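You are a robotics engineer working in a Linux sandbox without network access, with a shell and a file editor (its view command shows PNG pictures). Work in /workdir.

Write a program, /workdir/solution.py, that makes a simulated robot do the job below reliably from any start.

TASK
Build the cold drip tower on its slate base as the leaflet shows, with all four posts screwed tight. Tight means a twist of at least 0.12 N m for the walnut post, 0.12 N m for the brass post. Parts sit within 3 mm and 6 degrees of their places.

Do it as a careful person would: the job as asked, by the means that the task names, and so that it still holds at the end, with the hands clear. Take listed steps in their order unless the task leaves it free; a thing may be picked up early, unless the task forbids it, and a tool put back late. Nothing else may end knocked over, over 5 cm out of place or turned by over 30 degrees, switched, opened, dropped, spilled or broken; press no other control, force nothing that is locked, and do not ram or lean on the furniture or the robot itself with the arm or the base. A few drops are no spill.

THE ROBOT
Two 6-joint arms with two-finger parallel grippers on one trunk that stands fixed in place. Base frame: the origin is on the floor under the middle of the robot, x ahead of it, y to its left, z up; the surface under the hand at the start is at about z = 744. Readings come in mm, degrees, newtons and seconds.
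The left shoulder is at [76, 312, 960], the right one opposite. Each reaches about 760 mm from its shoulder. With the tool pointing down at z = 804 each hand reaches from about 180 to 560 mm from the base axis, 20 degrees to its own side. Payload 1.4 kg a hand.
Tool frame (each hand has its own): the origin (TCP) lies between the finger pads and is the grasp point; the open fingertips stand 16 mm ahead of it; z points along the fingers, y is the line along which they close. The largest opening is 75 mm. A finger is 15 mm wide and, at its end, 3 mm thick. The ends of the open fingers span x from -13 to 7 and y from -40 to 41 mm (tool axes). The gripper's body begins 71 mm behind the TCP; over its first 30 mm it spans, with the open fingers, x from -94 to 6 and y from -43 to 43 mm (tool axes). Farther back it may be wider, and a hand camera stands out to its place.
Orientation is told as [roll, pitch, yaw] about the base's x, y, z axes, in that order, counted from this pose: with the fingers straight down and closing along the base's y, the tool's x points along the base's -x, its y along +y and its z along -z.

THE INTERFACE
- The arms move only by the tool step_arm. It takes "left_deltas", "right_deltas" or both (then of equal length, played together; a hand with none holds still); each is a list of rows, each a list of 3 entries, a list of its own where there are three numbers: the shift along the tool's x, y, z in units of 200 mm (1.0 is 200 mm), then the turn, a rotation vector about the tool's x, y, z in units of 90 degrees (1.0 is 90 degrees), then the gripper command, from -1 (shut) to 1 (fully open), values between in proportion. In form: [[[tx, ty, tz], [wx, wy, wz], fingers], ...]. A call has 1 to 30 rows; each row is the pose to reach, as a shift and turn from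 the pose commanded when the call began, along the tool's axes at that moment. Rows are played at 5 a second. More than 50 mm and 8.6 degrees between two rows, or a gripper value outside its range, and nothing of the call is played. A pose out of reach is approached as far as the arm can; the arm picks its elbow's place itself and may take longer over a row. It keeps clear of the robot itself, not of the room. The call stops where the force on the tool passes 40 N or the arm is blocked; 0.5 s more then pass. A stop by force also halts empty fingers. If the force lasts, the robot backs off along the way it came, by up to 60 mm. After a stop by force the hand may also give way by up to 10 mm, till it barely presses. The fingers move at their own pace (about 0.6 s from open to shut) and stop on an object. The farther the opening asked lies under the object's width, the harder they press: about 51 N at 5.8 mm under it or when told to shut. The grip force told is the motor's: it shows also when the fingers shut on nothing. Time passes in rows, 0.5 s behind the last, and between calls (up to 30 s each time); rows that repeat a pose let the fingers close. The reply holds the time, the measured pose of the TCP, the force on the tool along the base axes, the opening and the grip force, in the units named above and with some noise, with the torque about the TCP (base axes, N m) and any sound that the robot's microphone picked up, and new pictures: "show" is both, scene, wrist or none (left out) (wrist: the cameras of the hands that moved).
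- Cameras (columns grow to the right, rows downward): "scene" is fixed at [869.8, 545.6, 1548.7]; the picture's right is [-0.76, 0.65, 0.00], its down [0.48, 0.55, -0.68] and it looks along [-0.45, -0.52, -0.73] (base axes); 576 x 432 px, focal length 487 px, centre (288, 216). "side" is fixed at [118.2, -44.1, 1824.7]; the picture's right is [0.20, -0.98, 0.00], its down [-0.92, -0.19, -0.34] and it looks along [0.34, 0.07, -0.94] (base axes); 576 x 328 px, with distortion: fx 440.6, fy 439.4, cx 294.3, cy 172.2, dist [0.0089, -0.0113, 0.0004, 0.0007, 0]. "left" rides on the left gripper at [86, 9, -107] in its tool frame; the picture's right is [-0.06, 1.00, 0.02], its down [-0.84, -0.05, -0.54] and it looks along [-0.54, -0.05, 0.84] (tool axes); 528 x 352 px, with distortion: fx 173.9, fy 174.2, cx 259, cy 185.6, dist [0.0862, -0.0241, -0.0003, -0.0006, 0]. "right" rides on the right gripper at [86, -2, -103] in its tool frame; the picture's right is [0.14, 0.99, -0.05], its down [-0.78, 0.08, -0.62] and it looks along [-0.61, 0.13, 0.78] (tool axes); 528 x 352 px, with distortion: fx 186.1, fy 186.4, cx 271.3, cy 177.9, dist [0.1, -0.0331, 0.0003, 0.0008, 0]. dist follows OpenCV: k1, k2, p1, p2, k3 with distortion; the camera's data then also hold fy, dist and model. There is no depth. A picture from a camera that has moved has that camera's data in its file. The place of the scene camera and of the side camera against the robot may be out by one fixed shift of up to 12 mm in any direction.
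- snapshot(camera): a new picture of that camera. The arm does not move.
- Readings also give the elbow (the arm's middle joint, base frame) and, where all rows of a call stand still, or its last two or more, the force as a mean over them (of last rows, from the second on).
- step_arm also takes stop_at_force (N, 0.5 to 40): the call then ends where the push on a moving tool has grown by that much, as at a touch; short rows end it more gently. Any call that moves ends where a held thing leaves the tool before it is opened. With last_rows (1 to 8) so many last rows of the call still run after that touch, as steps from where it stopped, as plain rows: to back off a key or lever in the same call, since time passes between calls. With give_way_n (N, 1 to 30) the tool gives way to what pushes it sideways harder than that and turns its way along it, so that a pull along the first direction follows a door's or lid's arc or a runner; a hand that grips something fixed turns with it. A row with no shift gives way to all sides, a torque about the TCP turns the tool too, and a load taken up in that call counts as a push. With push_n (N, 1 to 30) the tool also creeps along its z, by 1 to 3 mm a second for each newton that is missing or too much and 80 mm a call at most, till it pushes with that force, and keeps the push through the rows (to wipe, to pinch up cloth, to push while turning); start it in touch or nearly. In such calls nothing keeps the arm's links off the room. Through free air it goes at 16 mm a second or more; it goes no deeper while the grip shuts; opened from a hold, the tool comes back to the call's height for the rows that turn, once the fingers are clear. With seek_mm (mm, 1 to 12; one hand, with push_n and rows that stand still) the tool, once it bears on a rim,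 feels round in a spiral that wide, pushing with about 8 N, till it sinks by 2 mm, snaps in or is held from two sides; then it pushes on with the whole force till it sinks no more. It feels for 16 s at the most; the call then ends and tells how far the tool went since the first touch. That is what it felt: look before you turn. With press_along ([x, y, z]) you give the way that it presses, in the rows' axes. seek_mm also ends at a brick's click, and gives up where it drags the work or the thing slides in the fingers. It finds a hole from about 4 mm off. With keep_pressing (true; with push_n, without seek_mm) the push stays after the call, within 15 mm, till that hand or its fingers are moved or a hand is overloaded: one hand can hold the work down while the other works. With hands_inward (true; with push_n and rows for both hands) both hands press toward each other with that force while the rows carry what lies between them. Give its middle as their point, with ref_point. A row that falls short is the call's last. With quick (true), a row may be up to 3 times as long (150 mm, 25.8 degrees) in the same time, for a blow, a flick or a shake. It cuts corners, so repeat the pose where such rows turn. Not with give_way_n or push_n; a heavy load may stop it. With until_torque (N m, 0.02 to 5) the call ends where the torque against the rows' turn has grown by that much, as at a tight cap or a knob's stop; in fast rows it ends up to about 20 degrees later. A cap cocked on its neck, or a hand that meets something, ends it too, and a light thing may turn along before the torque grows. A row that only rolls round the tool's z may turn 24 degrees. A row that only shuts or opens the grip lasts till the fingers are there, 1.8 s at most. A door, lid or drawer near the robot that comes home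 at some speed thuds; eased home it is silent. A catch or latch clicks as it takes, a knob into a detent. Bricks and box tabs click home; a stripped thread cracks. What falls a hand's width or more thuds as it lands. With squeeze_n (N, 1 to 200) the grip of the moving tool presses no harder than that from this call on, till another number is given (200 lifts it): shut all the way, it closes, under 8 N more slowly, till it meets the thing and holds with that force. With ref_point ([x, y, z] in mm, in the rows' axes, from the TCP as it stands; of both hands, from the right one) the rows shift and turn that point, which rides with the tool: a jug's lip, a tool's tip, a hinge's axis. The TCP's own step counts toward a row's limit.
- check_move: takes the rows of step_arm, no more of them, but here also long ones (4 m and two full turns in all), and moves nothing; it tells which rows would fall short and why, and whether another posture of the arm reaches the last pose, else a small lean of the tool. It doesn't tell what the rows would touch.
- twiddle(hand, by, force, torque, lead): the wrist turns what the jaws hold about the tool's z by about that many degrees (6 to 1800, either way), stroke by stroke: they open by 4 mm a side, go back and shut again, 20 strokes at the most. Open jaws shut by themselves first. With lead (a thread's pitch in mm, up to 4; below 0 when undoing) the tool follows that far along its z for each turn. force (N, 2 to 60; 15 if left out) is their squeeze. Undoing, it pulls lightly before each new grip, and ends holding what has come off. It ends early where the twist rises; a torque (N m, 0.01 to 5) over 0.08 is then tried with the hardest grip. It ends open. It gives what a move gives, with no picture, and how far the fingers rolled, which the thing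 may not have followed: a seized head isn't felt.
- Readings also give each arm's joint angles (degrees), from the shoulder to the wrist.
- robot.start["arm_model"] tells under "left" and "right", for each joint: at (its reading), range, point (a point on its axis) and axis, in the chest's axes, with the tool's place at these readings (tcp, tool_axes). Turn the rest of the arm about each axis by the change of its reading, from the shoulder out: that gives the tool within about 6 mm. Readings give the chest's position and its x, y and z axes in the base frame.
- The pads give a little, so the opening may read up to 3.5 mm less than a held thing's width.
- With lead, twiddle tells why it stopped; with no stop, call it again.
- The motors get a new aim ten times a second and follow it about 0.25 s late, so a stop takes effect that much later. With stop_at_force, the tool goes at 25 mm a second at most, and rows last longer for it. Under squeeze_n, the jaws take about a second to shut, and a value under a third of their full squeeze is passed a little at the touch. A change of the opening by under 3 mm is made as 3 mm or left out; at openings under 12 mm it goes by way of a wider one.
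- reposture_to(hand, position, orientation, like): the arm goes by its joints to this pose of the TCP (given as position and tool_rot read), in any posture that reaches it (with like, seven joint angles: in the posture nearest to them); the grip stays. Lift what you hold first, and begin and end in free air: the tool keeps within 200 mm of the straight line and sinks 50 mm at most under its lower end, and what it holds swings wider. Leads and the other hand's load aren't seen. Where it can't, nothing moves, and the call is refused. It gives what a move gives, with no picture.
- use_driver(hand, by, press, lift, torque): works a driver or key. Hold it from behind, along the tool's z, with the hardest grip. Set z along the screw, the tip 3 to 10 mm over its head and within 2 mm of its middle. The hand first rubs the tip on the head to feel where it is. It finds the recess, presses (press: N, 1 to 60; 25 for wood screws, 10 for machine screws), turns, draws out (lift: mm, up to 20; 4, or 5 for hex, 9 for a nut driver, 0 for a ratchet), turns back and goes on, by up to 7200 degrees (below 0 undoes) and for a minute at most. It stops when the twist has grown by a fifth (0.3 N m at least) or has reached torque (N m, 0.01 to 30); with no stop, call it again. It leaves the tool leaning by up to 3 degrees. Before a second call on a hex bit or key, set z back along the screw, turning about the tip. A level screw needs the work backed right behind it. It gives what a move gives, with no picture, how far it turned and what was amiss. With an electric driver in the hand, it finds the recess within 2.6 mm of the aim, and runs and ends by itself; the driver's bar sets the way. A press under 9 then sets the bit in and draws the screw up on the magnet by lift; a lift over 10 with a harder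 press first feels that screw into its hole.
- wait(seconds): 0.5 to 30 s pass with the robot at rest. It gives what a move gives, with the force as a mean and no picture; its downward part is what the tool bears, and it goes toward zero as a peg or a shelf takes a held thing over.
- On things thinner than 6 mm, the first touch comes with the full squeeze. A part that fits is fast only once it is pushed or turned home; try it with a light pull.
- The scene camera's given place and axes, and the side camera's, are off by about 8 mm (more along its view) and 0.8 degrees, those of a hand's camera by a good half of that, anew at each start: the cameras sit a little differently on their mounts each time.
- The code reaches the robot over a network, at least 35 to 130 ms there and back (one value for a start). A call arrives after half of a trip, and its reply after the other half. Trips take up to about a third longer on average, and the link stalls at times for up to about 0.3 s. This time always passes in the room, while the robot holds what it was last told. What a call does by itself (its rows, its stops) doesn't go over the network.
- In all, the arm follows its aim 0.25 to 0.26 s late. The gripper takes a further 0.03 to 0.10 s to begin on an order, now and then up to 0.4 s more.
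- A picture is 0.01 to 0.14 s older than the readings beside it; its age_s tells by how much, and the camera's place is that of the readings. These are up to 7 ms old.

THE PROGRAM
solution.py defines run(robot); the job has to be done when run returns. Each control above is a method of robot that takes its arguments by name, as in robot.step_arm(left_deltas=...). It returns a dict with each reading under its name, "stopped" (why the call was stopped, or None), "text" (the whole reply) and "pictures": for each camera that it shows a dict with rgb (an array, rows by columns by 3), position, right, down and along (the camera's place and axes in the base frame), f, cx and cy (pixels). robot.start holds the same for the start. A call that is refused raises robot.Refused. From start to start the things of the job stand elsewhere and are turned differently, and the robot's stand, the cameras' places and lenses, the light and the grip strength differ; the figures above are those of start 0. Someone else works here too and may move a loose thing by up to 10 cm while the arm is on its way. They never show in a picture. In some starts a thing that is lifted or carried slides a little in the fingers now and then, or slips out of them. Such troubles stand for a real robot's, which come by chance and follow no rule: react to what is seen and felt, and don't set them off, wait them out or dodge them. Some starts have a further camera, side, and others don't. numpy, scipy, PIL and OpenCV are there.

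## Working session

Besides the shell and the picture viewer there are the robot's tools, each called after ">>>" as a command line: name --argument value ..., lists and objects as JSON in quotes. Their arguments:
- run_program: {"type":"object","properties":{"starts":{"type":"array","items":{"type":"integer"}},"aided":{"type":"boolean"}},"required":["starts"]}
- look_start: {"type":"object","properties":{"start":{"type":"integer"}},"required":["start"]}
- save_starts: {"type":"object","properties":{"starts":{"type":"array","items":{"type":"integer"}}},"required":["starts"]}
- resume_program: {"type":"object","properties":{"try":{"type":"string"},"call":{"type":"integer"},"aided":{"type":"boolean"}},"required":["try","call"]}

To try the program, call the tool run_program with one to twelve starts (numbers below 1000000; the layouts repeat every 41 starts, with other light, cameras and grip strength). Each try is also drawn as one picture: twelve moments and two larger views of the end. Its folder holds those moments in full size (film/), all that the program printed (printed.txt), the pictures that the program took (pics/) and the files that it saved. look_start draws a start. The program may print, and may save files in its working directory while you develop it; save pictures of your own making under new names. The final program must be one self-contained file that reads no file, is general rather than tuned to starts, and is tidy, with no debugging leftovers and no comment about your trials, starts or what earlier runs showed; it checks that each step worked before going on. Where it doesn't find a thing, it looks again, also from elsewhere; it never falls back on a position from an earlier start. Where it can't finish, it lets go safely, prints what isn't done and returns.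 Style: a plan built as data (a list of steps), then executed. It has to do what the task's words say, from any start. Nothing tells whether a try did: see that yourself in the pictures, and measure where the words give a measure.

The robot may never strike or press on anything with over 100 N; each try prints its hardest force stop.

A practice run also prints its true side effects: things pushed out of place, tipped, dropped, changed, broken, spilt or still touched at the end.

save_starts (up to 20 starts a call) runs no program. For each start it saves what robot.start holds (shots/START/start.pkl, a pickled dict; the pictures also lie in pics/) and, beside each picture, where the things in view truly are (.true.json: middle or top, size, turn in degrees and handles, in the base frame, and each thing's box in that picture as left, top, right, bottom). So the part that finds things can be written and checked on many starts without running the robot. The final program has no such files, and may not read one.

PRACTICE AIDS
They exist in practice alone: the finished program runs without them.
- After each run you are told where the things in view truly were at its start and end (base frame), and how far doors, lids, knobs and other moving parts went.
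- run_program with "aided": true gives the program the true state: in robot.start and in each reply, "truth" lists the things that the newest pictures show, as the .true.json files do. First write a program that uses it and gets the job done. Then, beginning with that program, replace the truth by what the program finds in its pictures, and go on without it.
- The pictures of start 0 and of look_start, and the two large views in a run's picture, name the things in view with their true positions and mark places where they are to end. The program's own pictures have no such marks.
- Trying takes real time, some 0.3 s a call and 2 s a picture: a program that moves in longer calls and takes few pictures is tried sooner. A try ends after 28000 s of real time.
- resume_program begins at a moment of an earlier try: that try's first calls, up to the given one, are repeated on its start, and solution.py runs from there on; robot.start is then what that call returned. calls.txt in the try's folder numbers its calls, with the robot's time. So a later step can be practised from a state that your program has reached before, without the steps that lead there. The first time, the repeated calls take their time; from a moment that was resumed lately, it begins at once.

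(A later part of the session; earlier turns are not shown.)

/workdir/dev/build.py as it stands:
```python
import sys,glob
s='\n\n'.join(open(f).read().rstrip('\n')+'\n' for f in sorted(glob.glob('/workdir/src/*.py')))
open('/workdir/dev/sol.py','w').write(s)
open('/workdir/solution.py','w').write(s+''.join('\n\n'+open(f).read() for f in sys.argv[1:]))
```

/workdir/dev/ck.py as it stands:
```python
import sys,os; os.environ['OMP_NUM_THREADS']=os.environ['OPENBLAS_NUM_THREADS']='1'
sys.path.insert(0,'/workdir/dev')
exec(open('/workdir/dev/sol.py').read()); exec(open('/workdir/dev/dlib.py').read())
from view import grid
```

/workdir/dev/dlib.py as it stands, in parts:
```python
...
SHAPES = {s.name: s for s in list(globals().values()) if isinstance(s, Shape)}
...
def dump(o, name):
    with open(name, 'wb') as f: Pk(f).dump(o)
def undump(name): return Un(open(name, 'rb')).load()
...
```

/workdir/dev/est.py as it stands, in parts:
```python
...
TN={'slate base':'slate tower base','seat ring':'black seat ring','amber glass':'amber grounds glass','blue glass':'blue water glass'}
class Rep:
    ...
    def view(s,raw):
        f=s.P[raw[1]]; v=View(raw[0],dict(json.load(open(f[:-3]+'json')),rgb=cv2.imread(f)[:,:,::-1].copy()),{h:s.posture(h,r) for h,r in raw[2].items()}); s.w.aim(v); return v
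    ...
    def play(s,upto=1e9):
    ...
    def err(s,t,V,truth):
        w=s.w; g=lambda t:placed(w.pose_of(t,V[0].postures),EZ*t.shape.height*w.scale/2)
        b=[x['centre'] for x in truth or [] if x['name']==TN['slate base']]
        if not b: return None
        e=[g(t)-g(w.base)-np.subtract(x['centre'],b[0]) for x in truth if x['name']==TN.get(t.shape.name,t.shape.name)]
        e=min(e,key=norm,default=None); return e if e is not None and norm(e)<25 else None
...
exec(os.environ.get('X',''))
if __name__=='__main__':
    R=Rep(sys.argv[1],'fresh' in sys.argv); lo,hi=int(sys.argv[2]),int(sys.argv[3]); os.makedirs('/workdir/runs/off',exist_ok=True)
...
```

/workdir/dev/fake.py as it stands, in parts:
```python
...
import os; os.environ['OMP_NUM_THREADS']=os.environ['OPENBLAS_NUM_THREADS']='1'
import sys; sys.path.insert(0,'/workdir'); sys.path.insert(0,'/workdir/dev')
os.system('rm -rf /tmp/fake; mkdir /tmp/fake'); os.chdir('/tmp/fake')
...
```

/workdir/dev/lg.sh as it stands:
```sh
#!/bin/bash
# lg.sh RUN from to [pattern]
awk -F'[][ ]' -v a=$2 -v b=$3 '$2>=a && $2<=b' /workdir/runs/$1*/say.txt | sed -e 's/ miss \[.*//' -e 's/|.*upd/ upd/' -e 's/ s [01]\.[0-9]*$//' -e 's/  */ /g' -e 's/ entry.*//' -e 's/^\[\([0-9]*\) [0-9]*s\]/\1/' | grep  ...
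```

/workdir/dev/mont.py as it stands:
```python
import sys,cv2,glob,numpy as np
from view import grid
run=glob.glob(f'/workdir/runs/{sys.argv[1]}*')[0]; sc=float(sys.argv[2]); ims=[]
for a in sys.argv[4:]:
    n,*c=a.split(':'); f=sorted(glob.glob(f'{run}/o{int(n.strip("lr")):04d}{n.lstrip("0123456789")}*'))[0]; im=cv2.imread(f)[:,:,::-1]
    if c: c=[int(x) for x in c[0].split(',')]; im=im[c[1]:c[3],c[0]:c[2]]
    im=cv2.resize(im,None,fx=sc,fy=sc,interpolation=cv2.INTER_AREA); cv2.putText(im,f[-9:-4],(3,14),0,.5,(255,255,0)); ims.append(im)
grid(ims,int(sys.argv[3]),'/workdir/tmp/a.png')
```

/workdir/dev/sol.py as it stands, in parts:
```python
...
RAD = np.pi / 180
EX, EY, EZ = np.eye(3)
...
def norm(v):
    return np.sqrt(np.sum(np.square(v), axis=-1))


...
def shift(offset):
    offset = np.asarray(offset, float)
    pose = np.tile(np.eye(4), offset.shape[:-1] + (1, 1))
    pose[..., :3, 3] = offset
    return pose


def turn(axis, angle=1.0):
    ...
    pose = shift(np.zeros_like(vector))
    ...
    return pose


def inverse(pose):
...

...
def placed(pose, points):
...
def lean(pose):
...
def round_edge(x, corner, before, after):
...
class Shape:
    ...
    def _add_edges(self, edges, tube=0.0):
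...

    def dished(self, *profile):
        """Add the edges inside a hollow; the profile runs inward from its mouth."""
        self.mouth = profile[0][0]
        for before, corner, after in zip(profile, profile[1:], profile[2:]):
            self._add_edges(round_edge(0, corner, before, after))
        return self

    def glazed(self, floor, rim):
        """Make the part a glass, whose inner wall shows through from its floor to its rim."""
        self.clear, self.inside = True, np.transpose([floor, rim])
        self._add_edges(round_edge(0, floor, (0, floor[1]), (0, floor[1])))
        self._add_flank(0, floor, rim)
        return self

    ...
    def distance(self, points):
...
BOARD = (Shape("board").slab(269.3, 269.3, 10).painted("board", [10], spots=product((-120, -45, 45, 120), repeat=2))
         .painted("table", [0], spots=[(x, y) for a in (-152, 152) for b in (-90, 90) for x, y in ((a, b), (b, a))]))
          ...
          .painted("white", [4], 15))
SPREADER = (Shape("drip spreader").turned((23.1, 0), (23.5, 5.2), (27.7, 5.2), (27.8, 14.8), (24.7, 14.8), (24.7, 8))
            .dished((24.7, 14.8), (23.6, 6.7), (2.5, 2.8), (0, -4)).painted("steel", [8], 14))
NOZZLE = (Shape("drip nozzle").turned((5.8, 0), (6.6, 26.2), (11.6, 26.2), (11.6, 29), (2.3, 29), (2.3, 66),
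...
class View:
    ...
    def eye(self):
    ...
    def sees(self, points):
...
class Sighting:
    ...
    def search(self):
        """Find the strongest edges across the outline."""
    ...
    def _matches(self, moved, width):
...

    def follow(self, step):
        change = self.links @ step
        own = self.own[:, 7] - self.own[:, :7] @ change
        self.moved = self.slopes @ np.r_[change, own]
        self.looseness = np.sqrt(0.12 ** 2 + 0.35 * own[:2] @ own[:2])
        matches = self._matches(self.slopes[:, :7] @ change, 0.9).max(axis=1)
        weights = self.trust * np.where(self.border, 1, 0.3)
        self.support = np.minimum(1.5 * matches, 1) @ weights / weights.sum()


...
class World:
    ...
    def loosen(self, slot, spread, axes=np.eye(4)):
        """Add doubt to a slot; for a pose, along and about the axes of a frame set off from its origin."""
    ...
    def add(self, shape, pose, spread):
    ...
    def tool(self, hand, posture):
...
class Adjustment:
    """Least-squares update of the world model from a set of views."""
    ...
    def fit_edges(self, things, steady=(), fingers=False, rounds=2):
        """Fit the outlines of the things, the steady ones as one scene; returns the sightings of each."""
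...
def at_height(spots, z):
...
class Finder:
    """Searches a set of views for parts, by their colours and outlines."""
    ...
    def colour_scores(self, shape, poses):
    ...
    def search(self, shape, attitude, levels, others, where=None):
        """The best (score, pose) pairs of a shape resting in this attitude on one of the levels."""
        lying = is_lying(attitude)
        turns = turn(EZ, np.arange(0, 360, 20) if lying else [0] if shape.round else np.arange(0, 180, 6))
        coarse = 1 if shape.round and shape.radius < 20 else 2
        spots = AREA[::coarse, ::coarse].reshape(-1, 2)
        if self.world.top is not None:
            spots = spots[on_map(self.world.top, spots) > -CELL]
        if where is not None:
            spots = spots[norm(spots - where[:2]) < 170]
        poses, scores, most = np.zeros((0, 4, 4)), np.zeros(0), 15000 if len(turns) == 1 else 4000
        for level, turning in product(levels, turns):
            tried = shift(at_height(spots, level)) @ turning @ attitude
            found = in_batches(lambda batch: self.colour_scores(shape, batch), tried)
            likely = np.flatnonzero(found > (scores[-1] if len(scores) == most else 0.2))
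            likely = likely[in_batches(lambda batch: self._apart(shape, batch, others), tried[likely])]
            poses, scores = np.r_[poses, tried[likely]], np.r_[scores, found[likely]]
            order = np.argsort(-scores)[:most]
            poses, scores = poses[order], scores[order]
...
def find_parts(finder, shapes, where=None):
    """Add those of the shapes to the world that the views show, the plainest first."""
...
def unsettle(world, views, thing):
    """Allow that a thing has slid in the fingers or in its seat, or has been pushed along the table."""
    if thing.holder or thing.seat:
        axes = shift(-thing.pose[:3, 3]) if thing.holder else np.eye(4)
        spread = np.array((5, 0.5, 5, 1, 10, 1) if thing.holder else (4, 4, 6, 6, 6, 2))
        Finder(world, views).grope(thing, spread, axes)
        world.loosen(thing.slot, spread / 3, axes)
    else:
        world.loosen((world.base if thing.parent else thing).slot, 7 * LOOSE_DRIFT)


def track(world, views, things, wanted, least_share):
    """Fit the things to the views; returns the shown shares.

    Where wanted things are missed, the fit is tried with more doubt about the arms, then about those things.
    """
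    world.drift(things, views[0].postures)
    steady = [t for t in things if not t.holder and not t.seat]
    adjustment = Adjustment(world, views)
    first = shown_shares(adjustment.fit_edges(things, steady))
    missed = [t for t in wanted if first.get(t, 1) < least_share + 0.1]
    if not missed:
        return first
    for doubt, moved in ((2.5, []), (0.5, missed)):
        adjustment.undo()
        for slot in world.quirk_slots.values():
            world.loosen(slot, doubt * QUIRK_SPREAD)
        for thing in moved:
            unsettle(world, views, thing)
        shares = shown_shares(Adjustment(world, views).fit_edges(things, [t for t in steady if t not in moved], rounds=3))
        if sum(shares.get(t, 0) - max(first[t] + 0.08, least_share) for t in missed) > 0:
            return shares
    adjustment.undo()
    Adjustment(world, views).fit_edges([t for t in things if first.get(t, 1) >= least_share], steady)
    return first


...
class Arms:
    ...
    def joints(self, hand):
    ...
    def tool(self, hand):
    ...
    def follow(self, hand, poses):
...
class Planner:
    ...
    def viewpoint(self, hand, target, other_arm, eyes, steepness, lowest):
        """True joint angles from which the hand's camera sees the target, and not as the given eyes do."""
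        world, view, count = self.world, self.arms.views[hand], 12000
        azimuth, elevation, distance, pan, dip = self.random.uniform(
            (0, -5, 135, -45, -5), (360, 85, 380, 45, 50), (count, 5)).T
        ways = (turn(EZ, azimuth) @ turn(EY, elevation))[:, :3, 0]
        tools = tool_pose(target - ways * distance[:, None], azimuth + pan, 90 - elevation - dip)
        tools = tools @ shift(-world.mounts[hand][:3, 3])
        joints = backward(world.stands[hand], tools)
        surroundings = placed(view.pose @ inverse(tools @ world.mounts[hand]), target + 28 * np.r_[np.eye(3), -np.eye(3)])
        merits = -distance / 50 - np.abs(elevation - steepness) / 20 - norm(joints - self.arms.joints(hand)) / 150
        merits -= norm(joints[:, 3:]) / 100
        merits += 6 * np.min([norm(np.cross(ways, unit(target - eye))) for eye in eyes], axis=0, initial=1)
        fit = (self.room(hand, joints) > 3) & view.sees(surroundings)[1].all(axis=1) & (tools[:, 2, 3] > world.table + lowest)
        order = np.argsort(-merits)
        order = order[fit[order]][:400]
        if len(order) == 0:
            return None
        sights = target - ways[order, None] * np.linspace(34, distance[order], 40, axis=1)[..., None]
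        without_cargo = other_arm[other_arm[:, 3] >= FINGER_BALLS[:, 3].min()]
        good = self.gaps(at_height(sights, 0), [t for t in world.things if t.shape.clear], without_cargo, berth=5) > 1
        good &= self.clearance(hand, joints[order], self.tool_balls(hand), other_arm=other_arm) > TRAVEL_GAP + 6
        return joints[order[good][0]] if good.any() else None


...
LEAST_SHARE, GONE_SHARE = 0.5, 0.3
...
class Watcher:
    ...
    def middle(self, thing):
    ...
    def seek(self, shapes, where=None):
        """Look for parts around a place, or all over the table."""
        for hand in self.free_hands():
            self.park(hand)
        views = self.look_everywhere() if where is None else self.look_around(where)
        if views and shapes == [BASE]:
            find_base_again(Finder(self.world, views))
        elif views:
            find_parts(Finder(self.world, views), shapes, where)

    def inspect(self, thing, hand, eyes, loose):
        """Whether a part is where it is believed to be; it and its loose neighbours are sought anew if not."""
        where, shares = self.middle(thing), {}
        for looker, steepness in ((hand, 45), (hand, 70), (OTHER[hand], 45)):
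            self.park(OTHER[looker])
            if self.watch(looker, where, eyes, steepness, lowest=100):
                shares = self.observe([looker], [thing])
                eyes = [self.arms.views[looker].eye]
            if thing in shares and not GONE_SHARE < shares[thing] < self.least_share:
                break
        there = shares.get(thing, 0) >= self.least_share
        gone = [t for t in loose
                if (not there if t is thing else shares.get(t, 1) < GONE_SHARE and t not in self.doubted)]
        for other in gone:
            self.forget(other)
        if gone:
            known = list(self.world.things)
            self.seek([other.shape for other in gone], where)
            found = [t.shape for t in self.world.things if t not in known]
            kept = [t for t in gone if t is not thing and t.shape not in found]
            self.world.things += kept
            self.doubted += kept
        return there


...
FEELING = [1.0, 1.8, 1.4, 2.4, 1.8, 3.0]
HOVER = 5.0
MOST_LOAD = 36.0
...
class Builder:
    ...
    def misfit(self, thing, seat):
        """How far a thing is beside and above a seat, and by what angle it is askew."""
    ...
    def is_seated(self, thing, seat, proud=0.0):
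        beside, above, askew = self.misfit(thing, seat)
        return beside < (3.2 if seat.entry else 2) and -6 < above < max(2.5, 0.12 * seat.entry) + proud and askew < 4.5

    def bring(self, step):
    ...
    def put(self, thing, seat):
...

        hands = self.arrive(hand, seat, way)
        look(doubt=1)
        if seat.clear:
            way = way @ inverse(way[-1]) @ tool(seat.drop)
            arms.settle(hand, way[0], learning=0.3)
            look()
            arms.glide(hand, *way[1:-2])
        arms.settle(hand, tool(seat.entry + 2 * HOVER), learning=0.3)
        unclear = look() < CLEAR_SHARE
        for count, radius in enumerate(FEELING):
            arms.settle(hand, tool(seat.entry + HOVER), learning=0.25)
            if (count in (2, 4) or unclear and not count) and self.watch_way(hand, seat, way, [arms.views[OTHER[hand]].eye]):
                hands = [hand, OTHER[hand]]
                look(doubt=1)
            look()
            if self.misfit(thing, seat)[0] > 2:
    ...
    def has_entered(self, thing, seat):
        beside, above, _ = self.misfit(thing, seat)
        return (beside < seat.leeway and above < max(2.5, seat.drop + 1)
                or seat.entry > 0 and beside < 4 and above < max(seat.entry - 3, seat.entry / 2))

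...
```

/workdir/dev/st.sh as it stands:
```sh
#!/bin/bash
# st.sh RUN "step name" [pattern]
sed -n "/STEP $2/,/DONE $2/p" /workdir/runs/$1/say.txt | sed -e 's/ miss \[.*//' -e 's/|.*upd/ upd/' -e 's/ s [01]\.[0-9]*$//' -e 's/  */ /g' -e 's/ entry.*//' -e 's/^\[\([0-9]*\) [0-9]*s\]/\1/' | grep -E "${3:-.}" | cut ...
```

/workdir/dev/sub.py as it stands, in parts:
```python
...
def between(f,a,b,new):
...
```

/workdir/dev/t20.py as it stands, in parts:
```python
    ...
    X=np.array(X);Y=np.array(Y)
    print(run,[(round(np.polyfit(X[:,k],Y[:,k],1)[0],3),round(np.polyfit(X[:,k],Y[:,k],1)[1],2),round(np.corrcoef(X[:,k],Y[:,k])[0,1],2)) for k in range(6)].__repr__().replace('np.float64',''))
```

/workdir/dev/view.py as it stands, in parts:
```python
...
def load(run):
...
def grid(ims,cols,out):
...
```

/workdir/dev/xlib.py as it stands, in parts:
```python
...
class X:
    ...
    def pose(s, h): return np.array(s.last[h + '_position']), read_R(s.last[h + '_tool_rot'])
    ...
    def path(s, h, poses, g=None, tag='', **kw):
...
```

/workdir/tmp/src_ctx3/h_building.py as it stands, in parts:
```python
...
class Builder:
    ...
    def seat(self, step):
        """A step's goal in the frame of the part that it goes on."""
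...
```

```bash
cd /workdir && python3 - <<'E'
import glob,json
M={}
for f in glob.glob('/workdir/shots/*/pics/*scene.true.json'):
    d=json.load(open(f)); d=d if isinstance(d,list) else d.get('things',d)
    for x in d: M.setdefault(x['name'],set()).add(x.get('tilt',0))
print({k:sorted(v) for k,v in M.items() if max(v)>0})
E
cat > /tmp/ed1.py <<'E'
import sys; sys.path.insert(0,'/workdir/dev'); from sub import *
sub('i','HOVER = 5.0','HOVER = 8.0')
sub('i','tool(seat.entry + 2 * HOVER)','tool(seat.entry + HOVER + 5)')
sub('i','''        beside, above, _ = self.misfit(thing, seat)
        return (beside''','''        beside, above, askew = self.misfit(thing, seat)
        above += thing.shape.round * thing.shape.radius * max(0, askew - 3) * RAD
        return (beside''')
between('f','        surroundings = placed(','        merits = -distance','''        surroundings = target + np.r_[28 * np.eye(3), -28 * np.eye(3), list(product((-60, 60), (-60, 60), (-40, -130)))]
        surroundings[6:, 2] = np.maximum(surroundings[6:, 2], world.table)
        seen = view.sees(placed(view.pose @ inverse(tools @ world.mounts[hand]), surroundings))[1]
''')
sub('f','        merits -= norm(joints[:, 3:]) / 100\n','        merits += seen.sum(axis=1) / 3 - norm(joints[:, 3:]) / 70\n')
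sub('f','view.sees(surroundings)[1].all(axis=1)','seen[:, :6].all(axis=1)')
sub('f','[t for t in world.things if t.shape.clear], without_cargo, berth=5) > 1','other_arm=without_cargo, berth=5) > 1')
sub('f','np.linspace(34, distance[order]','np.linspace(36, distance[order]')
sub('h','''            if thing in shares and not GONE_SHARE < shares[thing] < self.least_share:
                break
''','''            if shares.get(thing, 0) >= self.least_share:
                break
''')
sub('h','''        elif views:
            find_parts(''','''        elif views:
            standing = [t for t in self.world.things if not t.holder]
            Adjustment(self.world, views).fit_edges(standing, standing)
            find_parts(''')
sub('h','''        where, shares = self.middle(thing), {}
''','''        where, shares = self.middle(thing), {}
        for other in loose:
            self.world.loosen(other.slot, (0.7, 0.7, 0.3, 0.1, 0.1, 0.3))
''')
sub('d','''        if where is not None:
            spots = spots[norm(spots - where[:2]) < 170]
''','''        if self.world.clutter is not None:
            spots = spots[self.world.clutter.query(at_height(spots, self.world.table + 30))[0] > 36]
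        if where is not None:
            spots = spots[norm(spots - where[:2]) < 170]
''')
E
python3 /tmp/ed1.py; dev/st.sh 020_start108 "first walnut post" 'obs|MISFIT|FAIL|EXAM|SEEK|feel|lower|plan|settle' | sed 's/walnut_post//;s/slate_//' | head -78
```

```text
{'glass server': [0, 12], 'long deck': [0, 3, 4, 5, 6, 7, 14], 'short deck': [0, 4, 16, 17], 'black seat ring': [0, 3, 18, 20, 21, 22, 25], 'brass finial': [0, 88], 'drip nozzle': [0, 1, 94, 95], 'walnut cover': [0, 5, 14, 23]}
129 plan  [516. 174. 757.] lean 0 left tilt 36 grip 0 merit -7.8 
129 plan  [512. 353. 757.] lean 0 left tilt 30 grip 0 merit -7.5 
134 obs l =0.90 upd [-0.1 -0.1 0.3 0. -0. 0. ]
134 plan  [512. 353. 757.] lean 0 left tilt 30 grip 0 merit -7.5 
139 obs l =0.92 upd [ 0. 0.4 -0.1 0.1 -0. 0. ]
143 settle l [-0.2 1.6 -0.8 -0.1 0.3 0.2]
144 obs l =0.95 upd [-0.1 0.1 -0. -0.1 0. 0. ]
148 settle l [ 1.3 -1.4 1.3 -0.1 -0.3 -0.1]
150 settle l [ 2.2 -1.6 0.9 -0.1 -0.3 -0.2]
152 settle l [-1.2 -1.3 -1.1 -0.1 0.1 -0.1]
157 obs l =0.79 upd [-0.6 -0.1 0.8 0.1 -0.3 -0.1]
160 obs r base=0.72 upd [ 0.1 -0.8 -0. 0. 0. -0.4]
164 obs lr =0.72 base=0.74 upd [ 0.1 -0.1 -1.8 0. 0.6 -0. ]
166 settle l [ 0.5 -0.6 0.1 -0.2 -0.2 -0. ]
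168 obs lr =0.74 base=0.75 upd [-0.1 0.1 -0.5 -0.1 0.3 0.1]
170 settle l [-0.7 0.8 -0.3 -0.1 0. 0. ]
172 obs lr =0.73 base=0.76 upd [ 0.1 0.3 0.5 -0.1 -0.1 0.1]
172 MISFIT  held [-0. 0.9 15.9] askew 0.2
174 feel l 6 1.0 [ 2.1 0.6 8.3 -0.5 -0.5 0.1] 19.7
176 obs lr =0.71 base=0.77 upd [ 1. -0. -0.3 0. 0.7 -0. ]
176 MISFIT  held [ 1.3 -0.2 13.9] askew 0.1
178 settle l [ 1.5 -0.3 -2.3 0. 0.2 0.1]
180 obs lr =0.74 base=0.79 upd [ 0.8 0. 0.9 -0. 0.4 0. ]
180 MISFIT  held [ 0.7 0.2 12.7] askew 0.5
182 feel l 6 1.8 [ 1.1 -0.7 6.9 -0.4 -0.3 0.2] 19.7
184 obs lr =0.73 base=0.78 upd [ 0.3 0.1 -1.1 -0.1 0.7 0.1]
184 MISFIT  held [ 1.3 -0.6 13.4] askew 0.1
186 settle l [ 0.9 -0.5 -2.9 -0.1 -0.2 -0.1]
190 obs lr =0.77 base=0.75 upd [ 0.2 0.1 -2.6 0.1 -0. -0.1]
192 obs lr =0.77 base=0.76 upd [-0.1 0. 0.2 -0. -0.1 0. ]
192 MISFIT  held [ 0.4 -0.3 16. ] askew 0.5
194 feel l 6 1.4 [ 1.2 0.4 10.4 -0.2 -0.3 -0.1] 19.7
196 obs lr =0.77 base=0.80 upd [ 0.5 -0.1 0.3 0.1 0.3 -0.1]
196 MISFIT  held [ 0.6 -0.7 15.5] askew 0.2
198 settle l [-0.3 0.1 -1. 0.1 -0. 0.1]
200 obs lr =0.77 base=0.81 upd [-0.1 -0.1 0.5 0. -0.3 -0. ]
200 MISFIT  held [ 0.2 -0.2 15.3] askew 0.3
202 feel l 6 2.4 [-0.6 -0.2 9.6 -0.5 -0.3 -0.3] 19.7
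204 obs lr =0.77 base=0.84 upd [-0.1 0.2 -0.7 -0.1 0.2 0.1]
204 MISFIT  held [ 0.2 -0.3 15.9] askew 0.4
206 settle l [-0.9 -0.3 -0.6 0.2 0.1 0.1]
210 obs lr =0.76 base=0.83 upd [-1.6 0.1 -0.8 -0. -0.8 0. ]
212 obs lr =0.76 base=0.83 upd [ 0. -0.1 0.3 0. -0.1 -0. ]
212 MISFIT  held [ 0.2 -0.5 17.3] askew 0.7
214 feel l 6 1.8 [-0.7 -0.4 11.6 -0.4 -0.5 0.2] 19.7
216 obs lr =0.77 base=0.83 upd [ 0.1 0. -0.2 -0. -0. 0. ]
216 MISFIT  held [ 0.2 -0.6 17.2] askew 0.7
218 settle l [ 0.2 0.9 1. -0.1 -0.1 -0.2]
220 obs lr =0.76 base=0.84 upd [-0.7 0.1 -0.1 -0.1 -0.4 0. ]
220 MISFIT  held [-0.1 -0.1 17.8] askew 0.4
222 feel l 6 3.0 [-1. -0.7 12.2 -0.4 -0.4 -0.3] 19.7
224 obs lr =0.73 base=0.83 upd [-0.6 -0.1 -0.2 0.1 -0.3 -0. ]
224 MISFIT  held [ 0.4 -0.9 18.1] askew 0.9
224 FAILED the walnut post did not go into its place in carry_out>bring>put
231 obs r base=0.56 upd [ 0.2 -0.4 -0.1 -0. -0. 0.2]
235 obs lr =0.78 base=0.64 upd [-1.2 0.1 0.6 -0.2 0.3 0.1]
237 settle l [ 1.2 -0.3 -3. 0.2 -0. 0.2]
239 obs lr =0.76 base=0.64 upd [ 0.1 -0. -1. -0. 0.4 -0. ]
241 settle l [-0.1 -0. 2.4 -0.2 -0.2 -0.1]
243 obs lr =0.77 base=0.64 upd [ 0.3 0. -0.1 -0. 0.2 0. ]
243 MISFIT  held [-0.2 -0.2 19.1] askew 0.1
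245 feel l 6 1.0 [ 1.7 1.3 12.9 -0.8 -0.7 0.1] 19.7
247 obs lr =0.77 base=0.65 upd [ 0.3 -0. -1.7 0. 1. -0.1]
247 MISFIT  held [ 0.8 -0.7 20.1] askew 0.3
249 settle l [ 0.4 -1.2 4. -0.3 -0.1 -0.1]
251 obs lr =0.77 base=0.63 upd [ 0.3 0. -0.6 -0. 0.4 0. ]
251 MISFIT  held [ 0.5 -0.3 20.7] askew 0.2
253 feel l 6 1.8 [ 2.4 -0.7 15. -0.7 -0.9 -0. ] 19.7
255 obs lr =0.76 base=0.64 upd [ 2.7 -0.1 -1.9 0. 1.9 -0. ]
255 MISFIT  held [ 0.5 -0.3 20.6] askew 0.7
257 settle l [-0.3 -1. 4.5 -0.2 -0. -0.1]
261 obs lr =0.68 base=0.82 upd [-1.6 -0.1 0.8 0. -0.6 -0. ]
263 obs lr =0.78 base=0.81 upd [ 0.5 0. -1.2 0.1 0. -0. ]
263 MISFIT  held [ 1.1 -0.8 22. ] askew 0.7
265 feel l 6 1.4 [ 2.8 -1.9 15.9 -0.7 -1. -0. ] 19.7
267 obs lr =0.76 base=0.80 upd [ 1.5 -0.1 -2.6 0. 1.9 -0. ]
267 MISFIT  held [ 1.8 -1.5 23.2] askew 0.6
269 settle l [ 0.5 -2.2 7.1 -0.6 -0.6 -0.1]
```

```bash
cd /workdir && dev/lg.sh 020_start108 269 330 'obs|MISFIT|FAIL|EXAM|SEEK|feel|lower|plan|sweep' | sed 's/walnut_post//;s/slate_//' | head -36; python3 dev/mont.py 020_start108 1 4 176l:560,450,960,950 176r:560,450,1160,1050 267l:560,450,960,950 267r:560,450,1160,1050 2>&1 | tail -1;  python3 dev/mont.py 020_start108 .5 2 176l 176r 267l 267r
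```

```text
271 obs lr =0.76 base=0.79 upd [ 0.5 0. -0.8 -0. 0.5 0.1]
271 MISFIT  held [ 1.5 -1.2 23.7] askew 0.3
273 feel l 6 2.4 [ 7.8 -4.6 17.9 -1.7 -2.1 0.1] 19.7
275 obs lr =0.62 base=0.75 upd [ 5.9 -0. -5.3 -0. 6.5 -0.1]
275 MISFIT  held [ 4.2 -3.3 24.3] askew 3.8
281 obs lr =0.71 base=0.64 upd [ 5.9 0.1 -7.4 -0. 6.7 0.1]
283 obs lr =0.71 base=0.64 upd [ 0.7 -0. 0.3 0. 0.2 -0.1]
283 MISFIT  held [ 1.6 -1.7 25.1] askew 4.7
287 obs lr =0.48 base=0.63 upd [ 0.2 -0.1 -0.6 -0. -0.4 -0. ]
289 feel l 6 1.8 [ 8.7 -6.3 18.9 -1.7 -2.7 0.2] 19.7
291 obs lr =0.91 base=0.71 upd [25. 0.4 -0.2 0.2 9.7 0.4]
291 MISFIT  held [-0.1 -0.4 5.1] askew 6.5
297 obs lr =0.86 upd [ 0.8 -0.6 1.4 0.7 0.3 0. ]
297 MISFIT  free [ 0.3 -1. 4. ] askew 0.7
297 sweep right 168 12.0
306 obs r =0.72 base=0.94 upd [ 0.4 0.9 -0.3 0.2 -0.2 0. ]
321 obs r =0.79 base=0.95 upd [ 0. 0. 0.5 -0.1 -0.2 -0. ]
```

View /workdir/tmp/a.png

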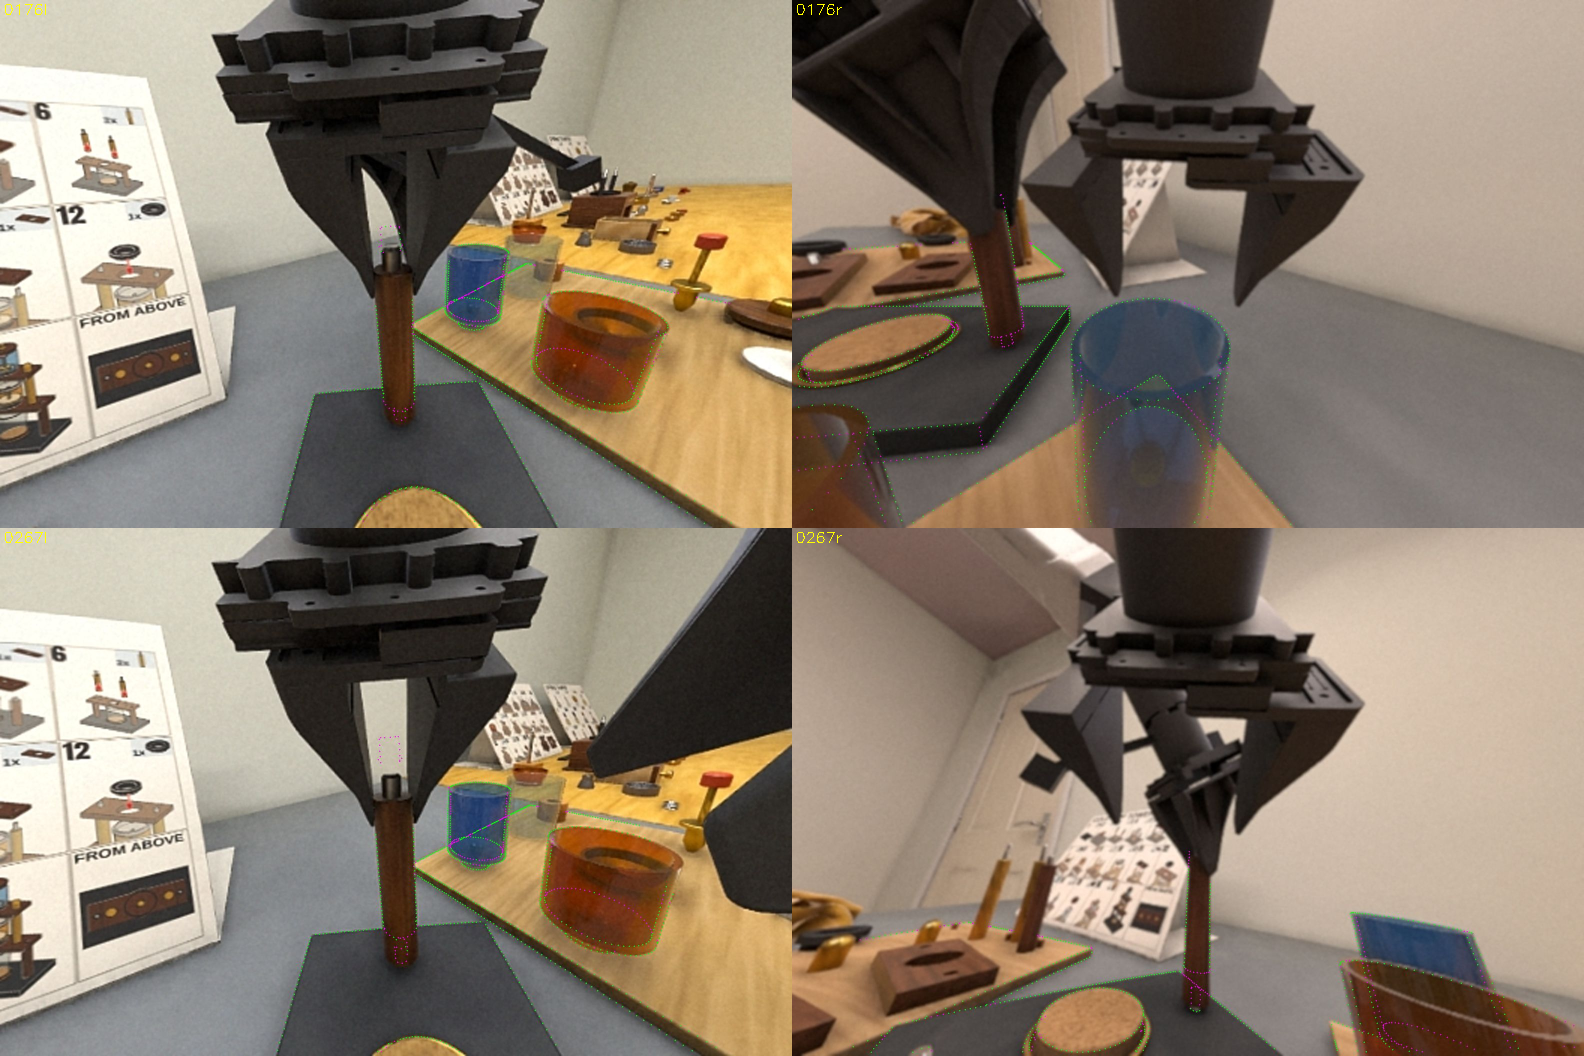

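```bash
cd /workdir && ls runs/020_start101 | grep -v -E '^(o|c)[0-9]'; cat runs/020_start101/printed.txt | head; python3 dev/tru.py 020_start101 'short|blue' | cut -c1-1500; grep -E "FAIL|SEEK" runs/020_start101/say.txt | cut -c1-200 | sed -n 4,14p
```

```text
calls.pkl
calls.txt
events.pkl
film
film.png
index.txt
pics
printed.txt
say.txt
solution.py
start.pkl
survey.pkl
STOPPED first finial the fingers did not get round the brass finial
0 short deck 426 227 756 0; 0 blue water g 456 -236 790 0; 1727 short deck 425 227 797 0; 1730 short deck 470 28 1016 0; 1733 short deck 470 25 1004 1; 1742 short deck 471 27 995 1; 1745 short deck 471 27 979 1; 1852 blue water g 452 -236 826 2; 1858 blue water g 470 -224 790 0; 1922 blue water g 464 -224 826 1; 1928 blue water g 468 30 1045 0; 1932 blue water g 467 26 1035 1; 1944 blue water g 469 26 1022 1; 1948 blue water g 469 27 1019 1; 
[1423 1911s] FAILED the fingers did not close on the white filter in carry_out>bring>pick
[1454 1952s] FAILED the amber glass is not seen where it should be in carry_out>bring>put>arrive>expect
[1474 1987s] SEEK ['slate base'] [458.31  23.85 741.44] -> []
[1477 1993s] FAILED the amber glass is not seen where it should be in carry_out>bring>put>arrive>expect
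[1495 2021s] SEEK ['slate base'] [457.39  23.37 741.46] -> []
[1498 2026s] FAILED the amber glass is not seen where it should be in carry_out>bring>put>arrive>expect
[1518 2056s] SEEK ['slate base'] [457.07  23.39 741.42] -> []
[1683 2291s] FAILED the left arm was stopped: stopped in row 6 (left hand): the held thing left the tool; the commanded pose is now the measured one in carry_out>bring>pick>glide>follow>move
[1706 2323s] SEEK ['short deck'] [414.92 223.31 781.55] -> [('short_deck', array([413., 224., 751.]), 0)]
[1858 2540s] FAILED the right arm was stopped: stopped in row 5 (right hand): the held thing left the tool; the commanded pose is now the measured one in carry_out>bring>put>arrive>go>travel>move
[1901 2603s] SEEK ['blue glass'] [ 504.5  -194.15  910.99] -> [('blue_glass', array([ 457., -231.,  751.]), 0)]
```

```bash
cd /workdir && cp -r src tmp/src_c8a && python3 dev/build.py dev/dlib.py dev/evt.py && cd dev && cat > t45.py <<'E'
"""replay statistics: t45.py tag pattern..."""
from est import *
from multiprocessing import Pool
def job(d):
    R=Rep(d); out=[]
    try:
        for n,V,wanted,r,old,truth in R.play(9999):
            for k,t in enumerate(wanted):
                e=R.err(t,V,truth); out.append((d,n,t.shape.name,'held' if t.holder else 'put' if t.seat else 'built' if t.parent else 'loose',r.get(t,np.nan),np.nan if e is None or t is R.w.base else norm(e)))
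    except Exception as x: print(d,n,repr(x))
    return out
def show(O):
    for name in sorted({o[2] for o in O}):
        print(f'{name:14}',end='')
        for kind in ('loose','held','put','built'):
            a=np.array([o[4:] for o in O if o[2]==name and o[3]==kind]+[[np.nan]*2])
            with __import__('warnings').catch_warnings(action='ignore'): print('|',kind[0],*[f'{x:.2f}'[1:] for x in np.nanpercentile(a[:,0],[5,50])],*[f'{x:3.1f}' for x in np.nanpercentile(a[:,1],[50,95])],end=' ') if len(a)>1 else 0
        print()
    e=np.array([o[5] for o in O]); e=e[np.isfinite(e)]; print(len(e),np.percentile(e,[50,90,99]),(e>4).sum())
if __name__=='__main__':
    O=sum(Pool(2).map(job,[f.split('/')[-2] for p in sys.argv[2:] for f in sorted(glob.glob(f'/workdir/runs/{p}/events.pkl'))],1),[]); pickle.dump(O,open(f'/workdir/tmp/stat_{sys.argv[1]}.pkl','wb')); show(O)
E
python3 t33.py 020; time python3 t45.py a '020*'
```

```text
020_start101 t 44 dz 2 scale 1.000 n 22
020_start103 t 42 dz 4 scale 0.992 n 22 drip spreader(E4,8/0)
020_start108 t 46 dz 4 scale 0.993 n 22 drip spreader(E3,8/0)
020_start69 t 49 dz 1 scale 0.986 n 22 drip spreader(E5,3/0)
020_start85 t 50 dz 1 scale 0.994 n 22
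020_start98 t 47 dz -0 scale 0.991 n 22
amber glass   | l .30 .64 2.5 4.4 | h .52 .63 1.5 3.3 | p .58 .67 1.1 1.5 | b .35 .58 1.7 12.9 
blue glass    | l .63 .68 3.0 5.1 | h .63 .67 2.2 4.3 | p .45 .69 2.1 3.4 | b .62 .68 2.2 3.7 
board         | l .70 .90 nan nan 
brass finial  | l .77 .97 6.1 7.3 | h .53 .78 2.2 9.9 | p .60 .81 2.4 8.4 
brass post    | l .86 .92 nan nan | h .65 .91 nan nan | p .81 .86 nan nan | b .66 .86 nan nan 
cork coaster  | l .67 .79 2.2 3.9 | h .81 .89 0.9 2.9 | p .63 .84 1.6 5.1 | b .71 .80 0.9 1.5 
drip nozzle   | l .68 .77 3.6 6.5 | h .66 .71 2.0 7.2 | p .60 .71 1.9 2.5 
drip spreader | l .30 .58 3.6 6.1 | h .58 .67 2.0 6.2 | p .62 .68 1.4 2.9 
glass server  | l .48 .63 3.3 7.1 | h .63 .67 1.0 2.8 | p .51 .63 2.5 5.0 
long deck     | l .83 .93 1.9 2.8 | h .83 .88 1.3 2.4 | p .81 .88 1.5 1.8 | b .77 .84 0.9 1.8 
seat ring     | l .79 .91 3.6 6.1 | h .63 .82 1.6 5.1 | p .89 .92 1.2 2.7 | b .51 .70 1.3 2.5 
short deck    | l .95 .98 1.9 2.6 | h .85 .92 1.7 3.2 | p .83 .94 1.8 2.9 | b .84 .89 1.3 3.0 
slate base    | l .64 .88 nan nan 
walnut cover  | l .74 .81 3.6 4.9 | h .70 .75 2.9 4.9 | p .67 .74 3.1 4.6 
walnut post   | l .84 .91 2.4 3.5 | h .70 .84 3.4 15.9 | p .77 .86 1.5 2.1 | b .71 .85 1.7 2.8 
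white filter  | l .69 .74 3.2 5.4 | h .60 .70 1.5 4.3 | p .49 .67 1.7 6.7 
1844 [ 1.64  4.58 13.41] 227
real	3m0.417s
user	5m42.803s
sys	0m2.409s
```

```bash
cd /workdir/dev && cat > t46.py <<'E'
from est import *
ims=[]
for d in sys.argv[2:]:
    R=Rep(d,fresh=True); list(R.play(83)); w=R.w; t=[t for t in w.things if t.shape.name==sys.argv[1]][0]; dump((w,R.V),f'/workdir/tmp/sv_{d}.pkl')
    S=Adjustment(w,R.V).fit_edges([t],rounds=1)[t]; S.sort(key=lambda s:-s.trust.sum()); print(lean(t.pose),[round(s.support,2) for s in S])
    for s in S[:7]:
        c=np.rint(s.pixels.mean(0)).astype(int); im=cv2.resize(cv2.getRectSubPix(s.view.rgb,(55,55),c.tolist()),None,fx=4,fy=4,interpolation=cv2.INTER_CUBIC)
        for p,q in zip(s.pixels,s._matches(s.moved,.8).max(1)): cv2.circle(im,np.rint((p-c+27.5)*4-.5).astype(int).tolist(),1,(0,255,0) if q>.3 else (255,0,255),-1)
        ims.append(im[::-1,::-1])
grid(ims,7,'/workdir/tmp/a.png')
E
python3 t46.py "drip spreader" 020_start103 020_start108 | sed 's/np.float64//g'
```

```text
9.01322286673708 [(0.72), (0.64), (0.72), (0.76), (0.76), (0.76), (0.55), (0.68), (0.76), (0.76), (0.69), (0.83), (0.36)]
8.362203792023132 [(0.65), (0.72), (0.74), (0.6), (0.78), (0.76), (0.72), (0.76), (0.7), (0.54), (0.62), (1.0), (0.43), (0.84)]
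```

View /workdir/tmp/a.png

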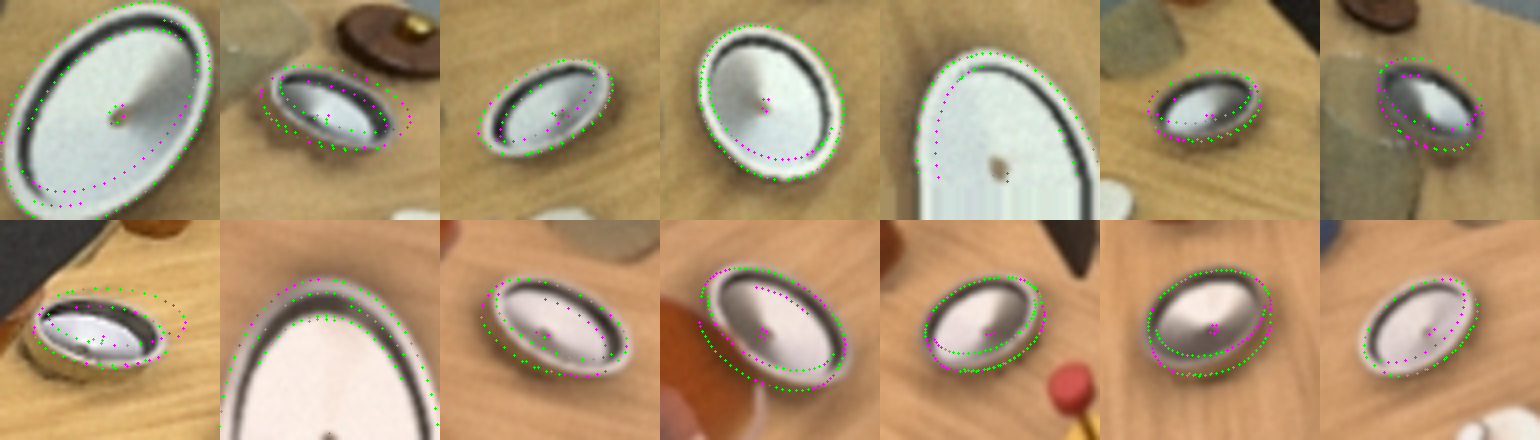

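```bash
cd /workdir && cat > /tmp/ed1.py <<'E'
import sys; sys.path.insert(0,'/workdir/dev'); from sub import *
between('b','    def dished(','    def glazed(','''    def dished(self, *profile):
        """Add the edges of a hollow, which show even between narrow faces; the profile runs inward over its rim."""
        self.mouth = profile[1][0] + 0.1
        for before, corner, after in zip(profile, profile[1:], profile[2:]):
            self._add_edges(round_edge(0, corner, before, after) * [[1], [1], [3], [3]])
        return self

''')
sub('b','(24.7, 14.8), (24.7, 8))','(24.7, 14.8))')
sub('b','.dished((24.7, 14.8), (23.6, 6.7), (2.5, 2.8), (0, -4))','.dished((27.8, 14.8), (24.7, 14.8), (24, 6.5), (2.5, 2.8), (2.5, 0))')
sub('c','''        weights = self.trust * np.where(self.border, 1, 0.3)
        self.support''','''        weights = self.trust * np.where(self.border, 1, 0.4)
        weights /= np.square(self.normals @ self.normals.T) @ weights / weights.sum() + 0.2
        self.support''')
sub('c','''    def follow(self, step):
''','''    def follow(self, step):
        """Move the outline by a step of the state; in its support, edges of a rare direction count for more."""
''')
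sub('c','np.square(self.normals @ self.normals.T) @ weights / weights.sum()','np.sum(self.normals @ (self.normals.T * weights @ self.normals) * self.normals, axis=1) / weights.sum()')
sub('d','first.get(t, 1) < least_share + 0.1]','first.get(t, 1) < least_share + (0.25 if t.holder else 0.1)]')
sub('d','(5, 0.5, 5, 1, 10, 1)','(6, 0.5, 6, 1, 10, 1)')
E
python3 /tmp/ed1.py; python3 dev/build.py dev/dlib.py dev/evt.py; cd dev; python3 t33.py 020; time python3 t45.py b '020*'
```

```text
020_start101 t 45 dz 2 scale 1.000 n 22
020_start103 t 43 dz 4 scale 0.993 n 22
020_start108 t 43 dz 4 scale 0.994 n 22 drip spreader(E2,5/0)
020_start69 t 49 dz 0 scale 0.986 n 22
020_start85 t 52 dz 1 scale 0.994 n 22
020_start98 t 46 dz -1 scale 0.991 n 22 drip spreader(E99,41/0)
amber glass   | l .55 .64 2.3 3.5 | h .52 .63 1.6 3.2 | p .57 .65 1.1 1.6 | b .37 .57 1.5 12.8 
blue glass    | l .63 .70 2.9 5.1 | h .63 .67 2.1 4.3 | p .55 .69 3.1 5.0 | b .61 .68 2.3 3.6 
board         | l .72 .92 nan nan 
brass finial  | l .73 .98 5.9 7.2 | h .55 .79 2.0 5.7 | p .60 .78 2.4 4.7 
brass post    | l .83 .89 nan nan | h .73 .86 nan nan | p .79 .83 nan nan | b .64 .83 nan nan 
cork coaster  | l .70 .78 2.3 4.3 | h .79 .88 0.8 2.9 | p .55 .84 1.5 6.5 | b .71 .78 0.9 1.6 
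drip nozzle   | l .65 .75 3.5 7.0 | h .49 .68 2.1 7.0 | p .39 .71 2.0 3.1 
drip spreader | l .31 .52 3.5 4.7 | h .60 .69 2.1 4.3 | p .60 .69 1.6 2.5 
glass server  | l .52 .66 3.1 5.9 | h .63 .68 0.9 3.0 | p .52 .63 1.1 4.7 
long deck     | l .85 .93 1.9 2.4 | h .83 .88 1.3 2.1 | p .81 .88 1.0 1.8 | b .77 .84 0.9 1.9 
seat ring     | l .81 .91 4.1 6.4 | h .70 .82 1.5 5.1 | p .88 .91 1.3 2.6 | b .50 .68 1.4 2.3 
short deck    | l .95 .98 2.0 2.8 | h .86 .92 1.7 3.3 | p .84 .95 1.8 3.0 | b .83 .88 1.3 3.2 
slate base    | l .65 .89 nan nan 
walnut cover  | l .74 .81 3.4 4.6 | h .70 .75 3.0 4.6 | p .66 .73 3.1 4.5 
walnut post   | l .78 .87 2.6 3.6 | h .75 .84 1.5 3.4 | p .70 .82 1.6 2.0 | b .68 .83 1.7 3.1 
white filter  | l .67 .74 3.0 4.7 | h .60 .70 1.6 4.0 | p .53 .66 2.0 4.4 
1844 [1.62 3.87 9.06] 171
real	4m48.974s
user	8m53.420s
sys	0m5.492s
```

```bash
cd /workdir/dev && ls ../runs/*/events.pkl | tr '\n' ' ' | sed 's#../runs/##g;s#/events.pkl##g'; cat > t47.py <<'E'
"""cache surveys"""
from est import *
from multiprocessing import Pool
def job(d):
    R=Rep(d,fresh=True); list(R.play([n for name,n,a in R.ev if name=='survey'][0]+.5))
    for v in R.V: v.smooth=None
    dump((R.w,R.V,R.start.get('truth')),f'/workdir/tmp/sv_{d}.pkl')
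Pool(2).map(job,[f.split('/')[-2] for p in sys.argv[1:] for f in sorted(glob.glob(f'/workdir/runs/{p}*/events.pkl'))],1)
E
python3 t47.py 020; cat > t48.py <<'E'
"""scores of the true place against the best wrong one"""
from est import *
def load(f):
    w,V,T=undump(f)
    for v in V: v.smooth=cv2.GaussianBlur(v.rgb.astype(np.float32),(0,0),.6)
    b=w.base; B=[x for x in T if x['name']=='slate tower base'][0]; tb=shift((*B['centre'][:2],B['foot_top_z'][0]))@turn(EZ,B['yaw'])
    if tb[:3,0]@b.pose[:3,0]<0: tb=tb@turn(EZ,180)
    return w,V,[(x['name'],placed(b.pose@inverse(tb),x['centre'])) for x in T]
if __name__=='__main__':
  for f in sorted(glob.glob('/workdir/tmp/sv_*.pkl')):
    w,V,T=load(f); F=Finder(w,V); print(f[16:-4],end=' ')
    for sh in [SHAPES[a] for a in sys.argv[1:]]:
        C=[c for n,c in T if n==TN.get(sh.name,sh.name)]; r=F.search(sh,np.eye(4),[w.table,w.table+10*w.scale],[t for t in w.things if t.shape not in(BOARD,sh)])
        ok=[min(norm(placed(p,EZ*sh.height/2)-c) for c in C)<14 for s,p in r]
        for want in (True,False):
            x=[(s,p) for (s,p),o in zip(r,ok) if o==want][:1]
            print(*[f'{s:.2f}(c{F.colour_scores(sh,p[None])[0]:.2f} l{lean(p):.0f} {p[:2,3].round() if not want else ""})' for s,p in x] or ['-'],end=' ')
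        print('|',end=' ')
    print()
E
python3 t48.py "drip spreader" "glass server"
```

```text
016_start43 016_start52 016_start69 016_start81 020_start101 020_start103 020_start108 020_start69 020_start85 020_start98 020_start101 0.46(c0.71 l1 ) - | 0.47(c0.80 l1 ) - | 
020_start103 0.51(c0.84 l7 ) - | 0.45(c0.79 l1 ) - | 
020_start108 0.44(c0.74 l6 ) - | 0.48(c0.84 l1 ) - | 
020_start69 0.37(c0.53 l9 ) - | 0.41(c0.75 l1 ) - | 
020_start85 0.47(c0.80 l1 ) - | 0.44(c0.78 l1 ) - | 
020_start98 0.36(c0.51 l5 ) 0.31(c0.71 l21 [712. 251.]) | 0.50(c0.85 l1 ) - | 
```

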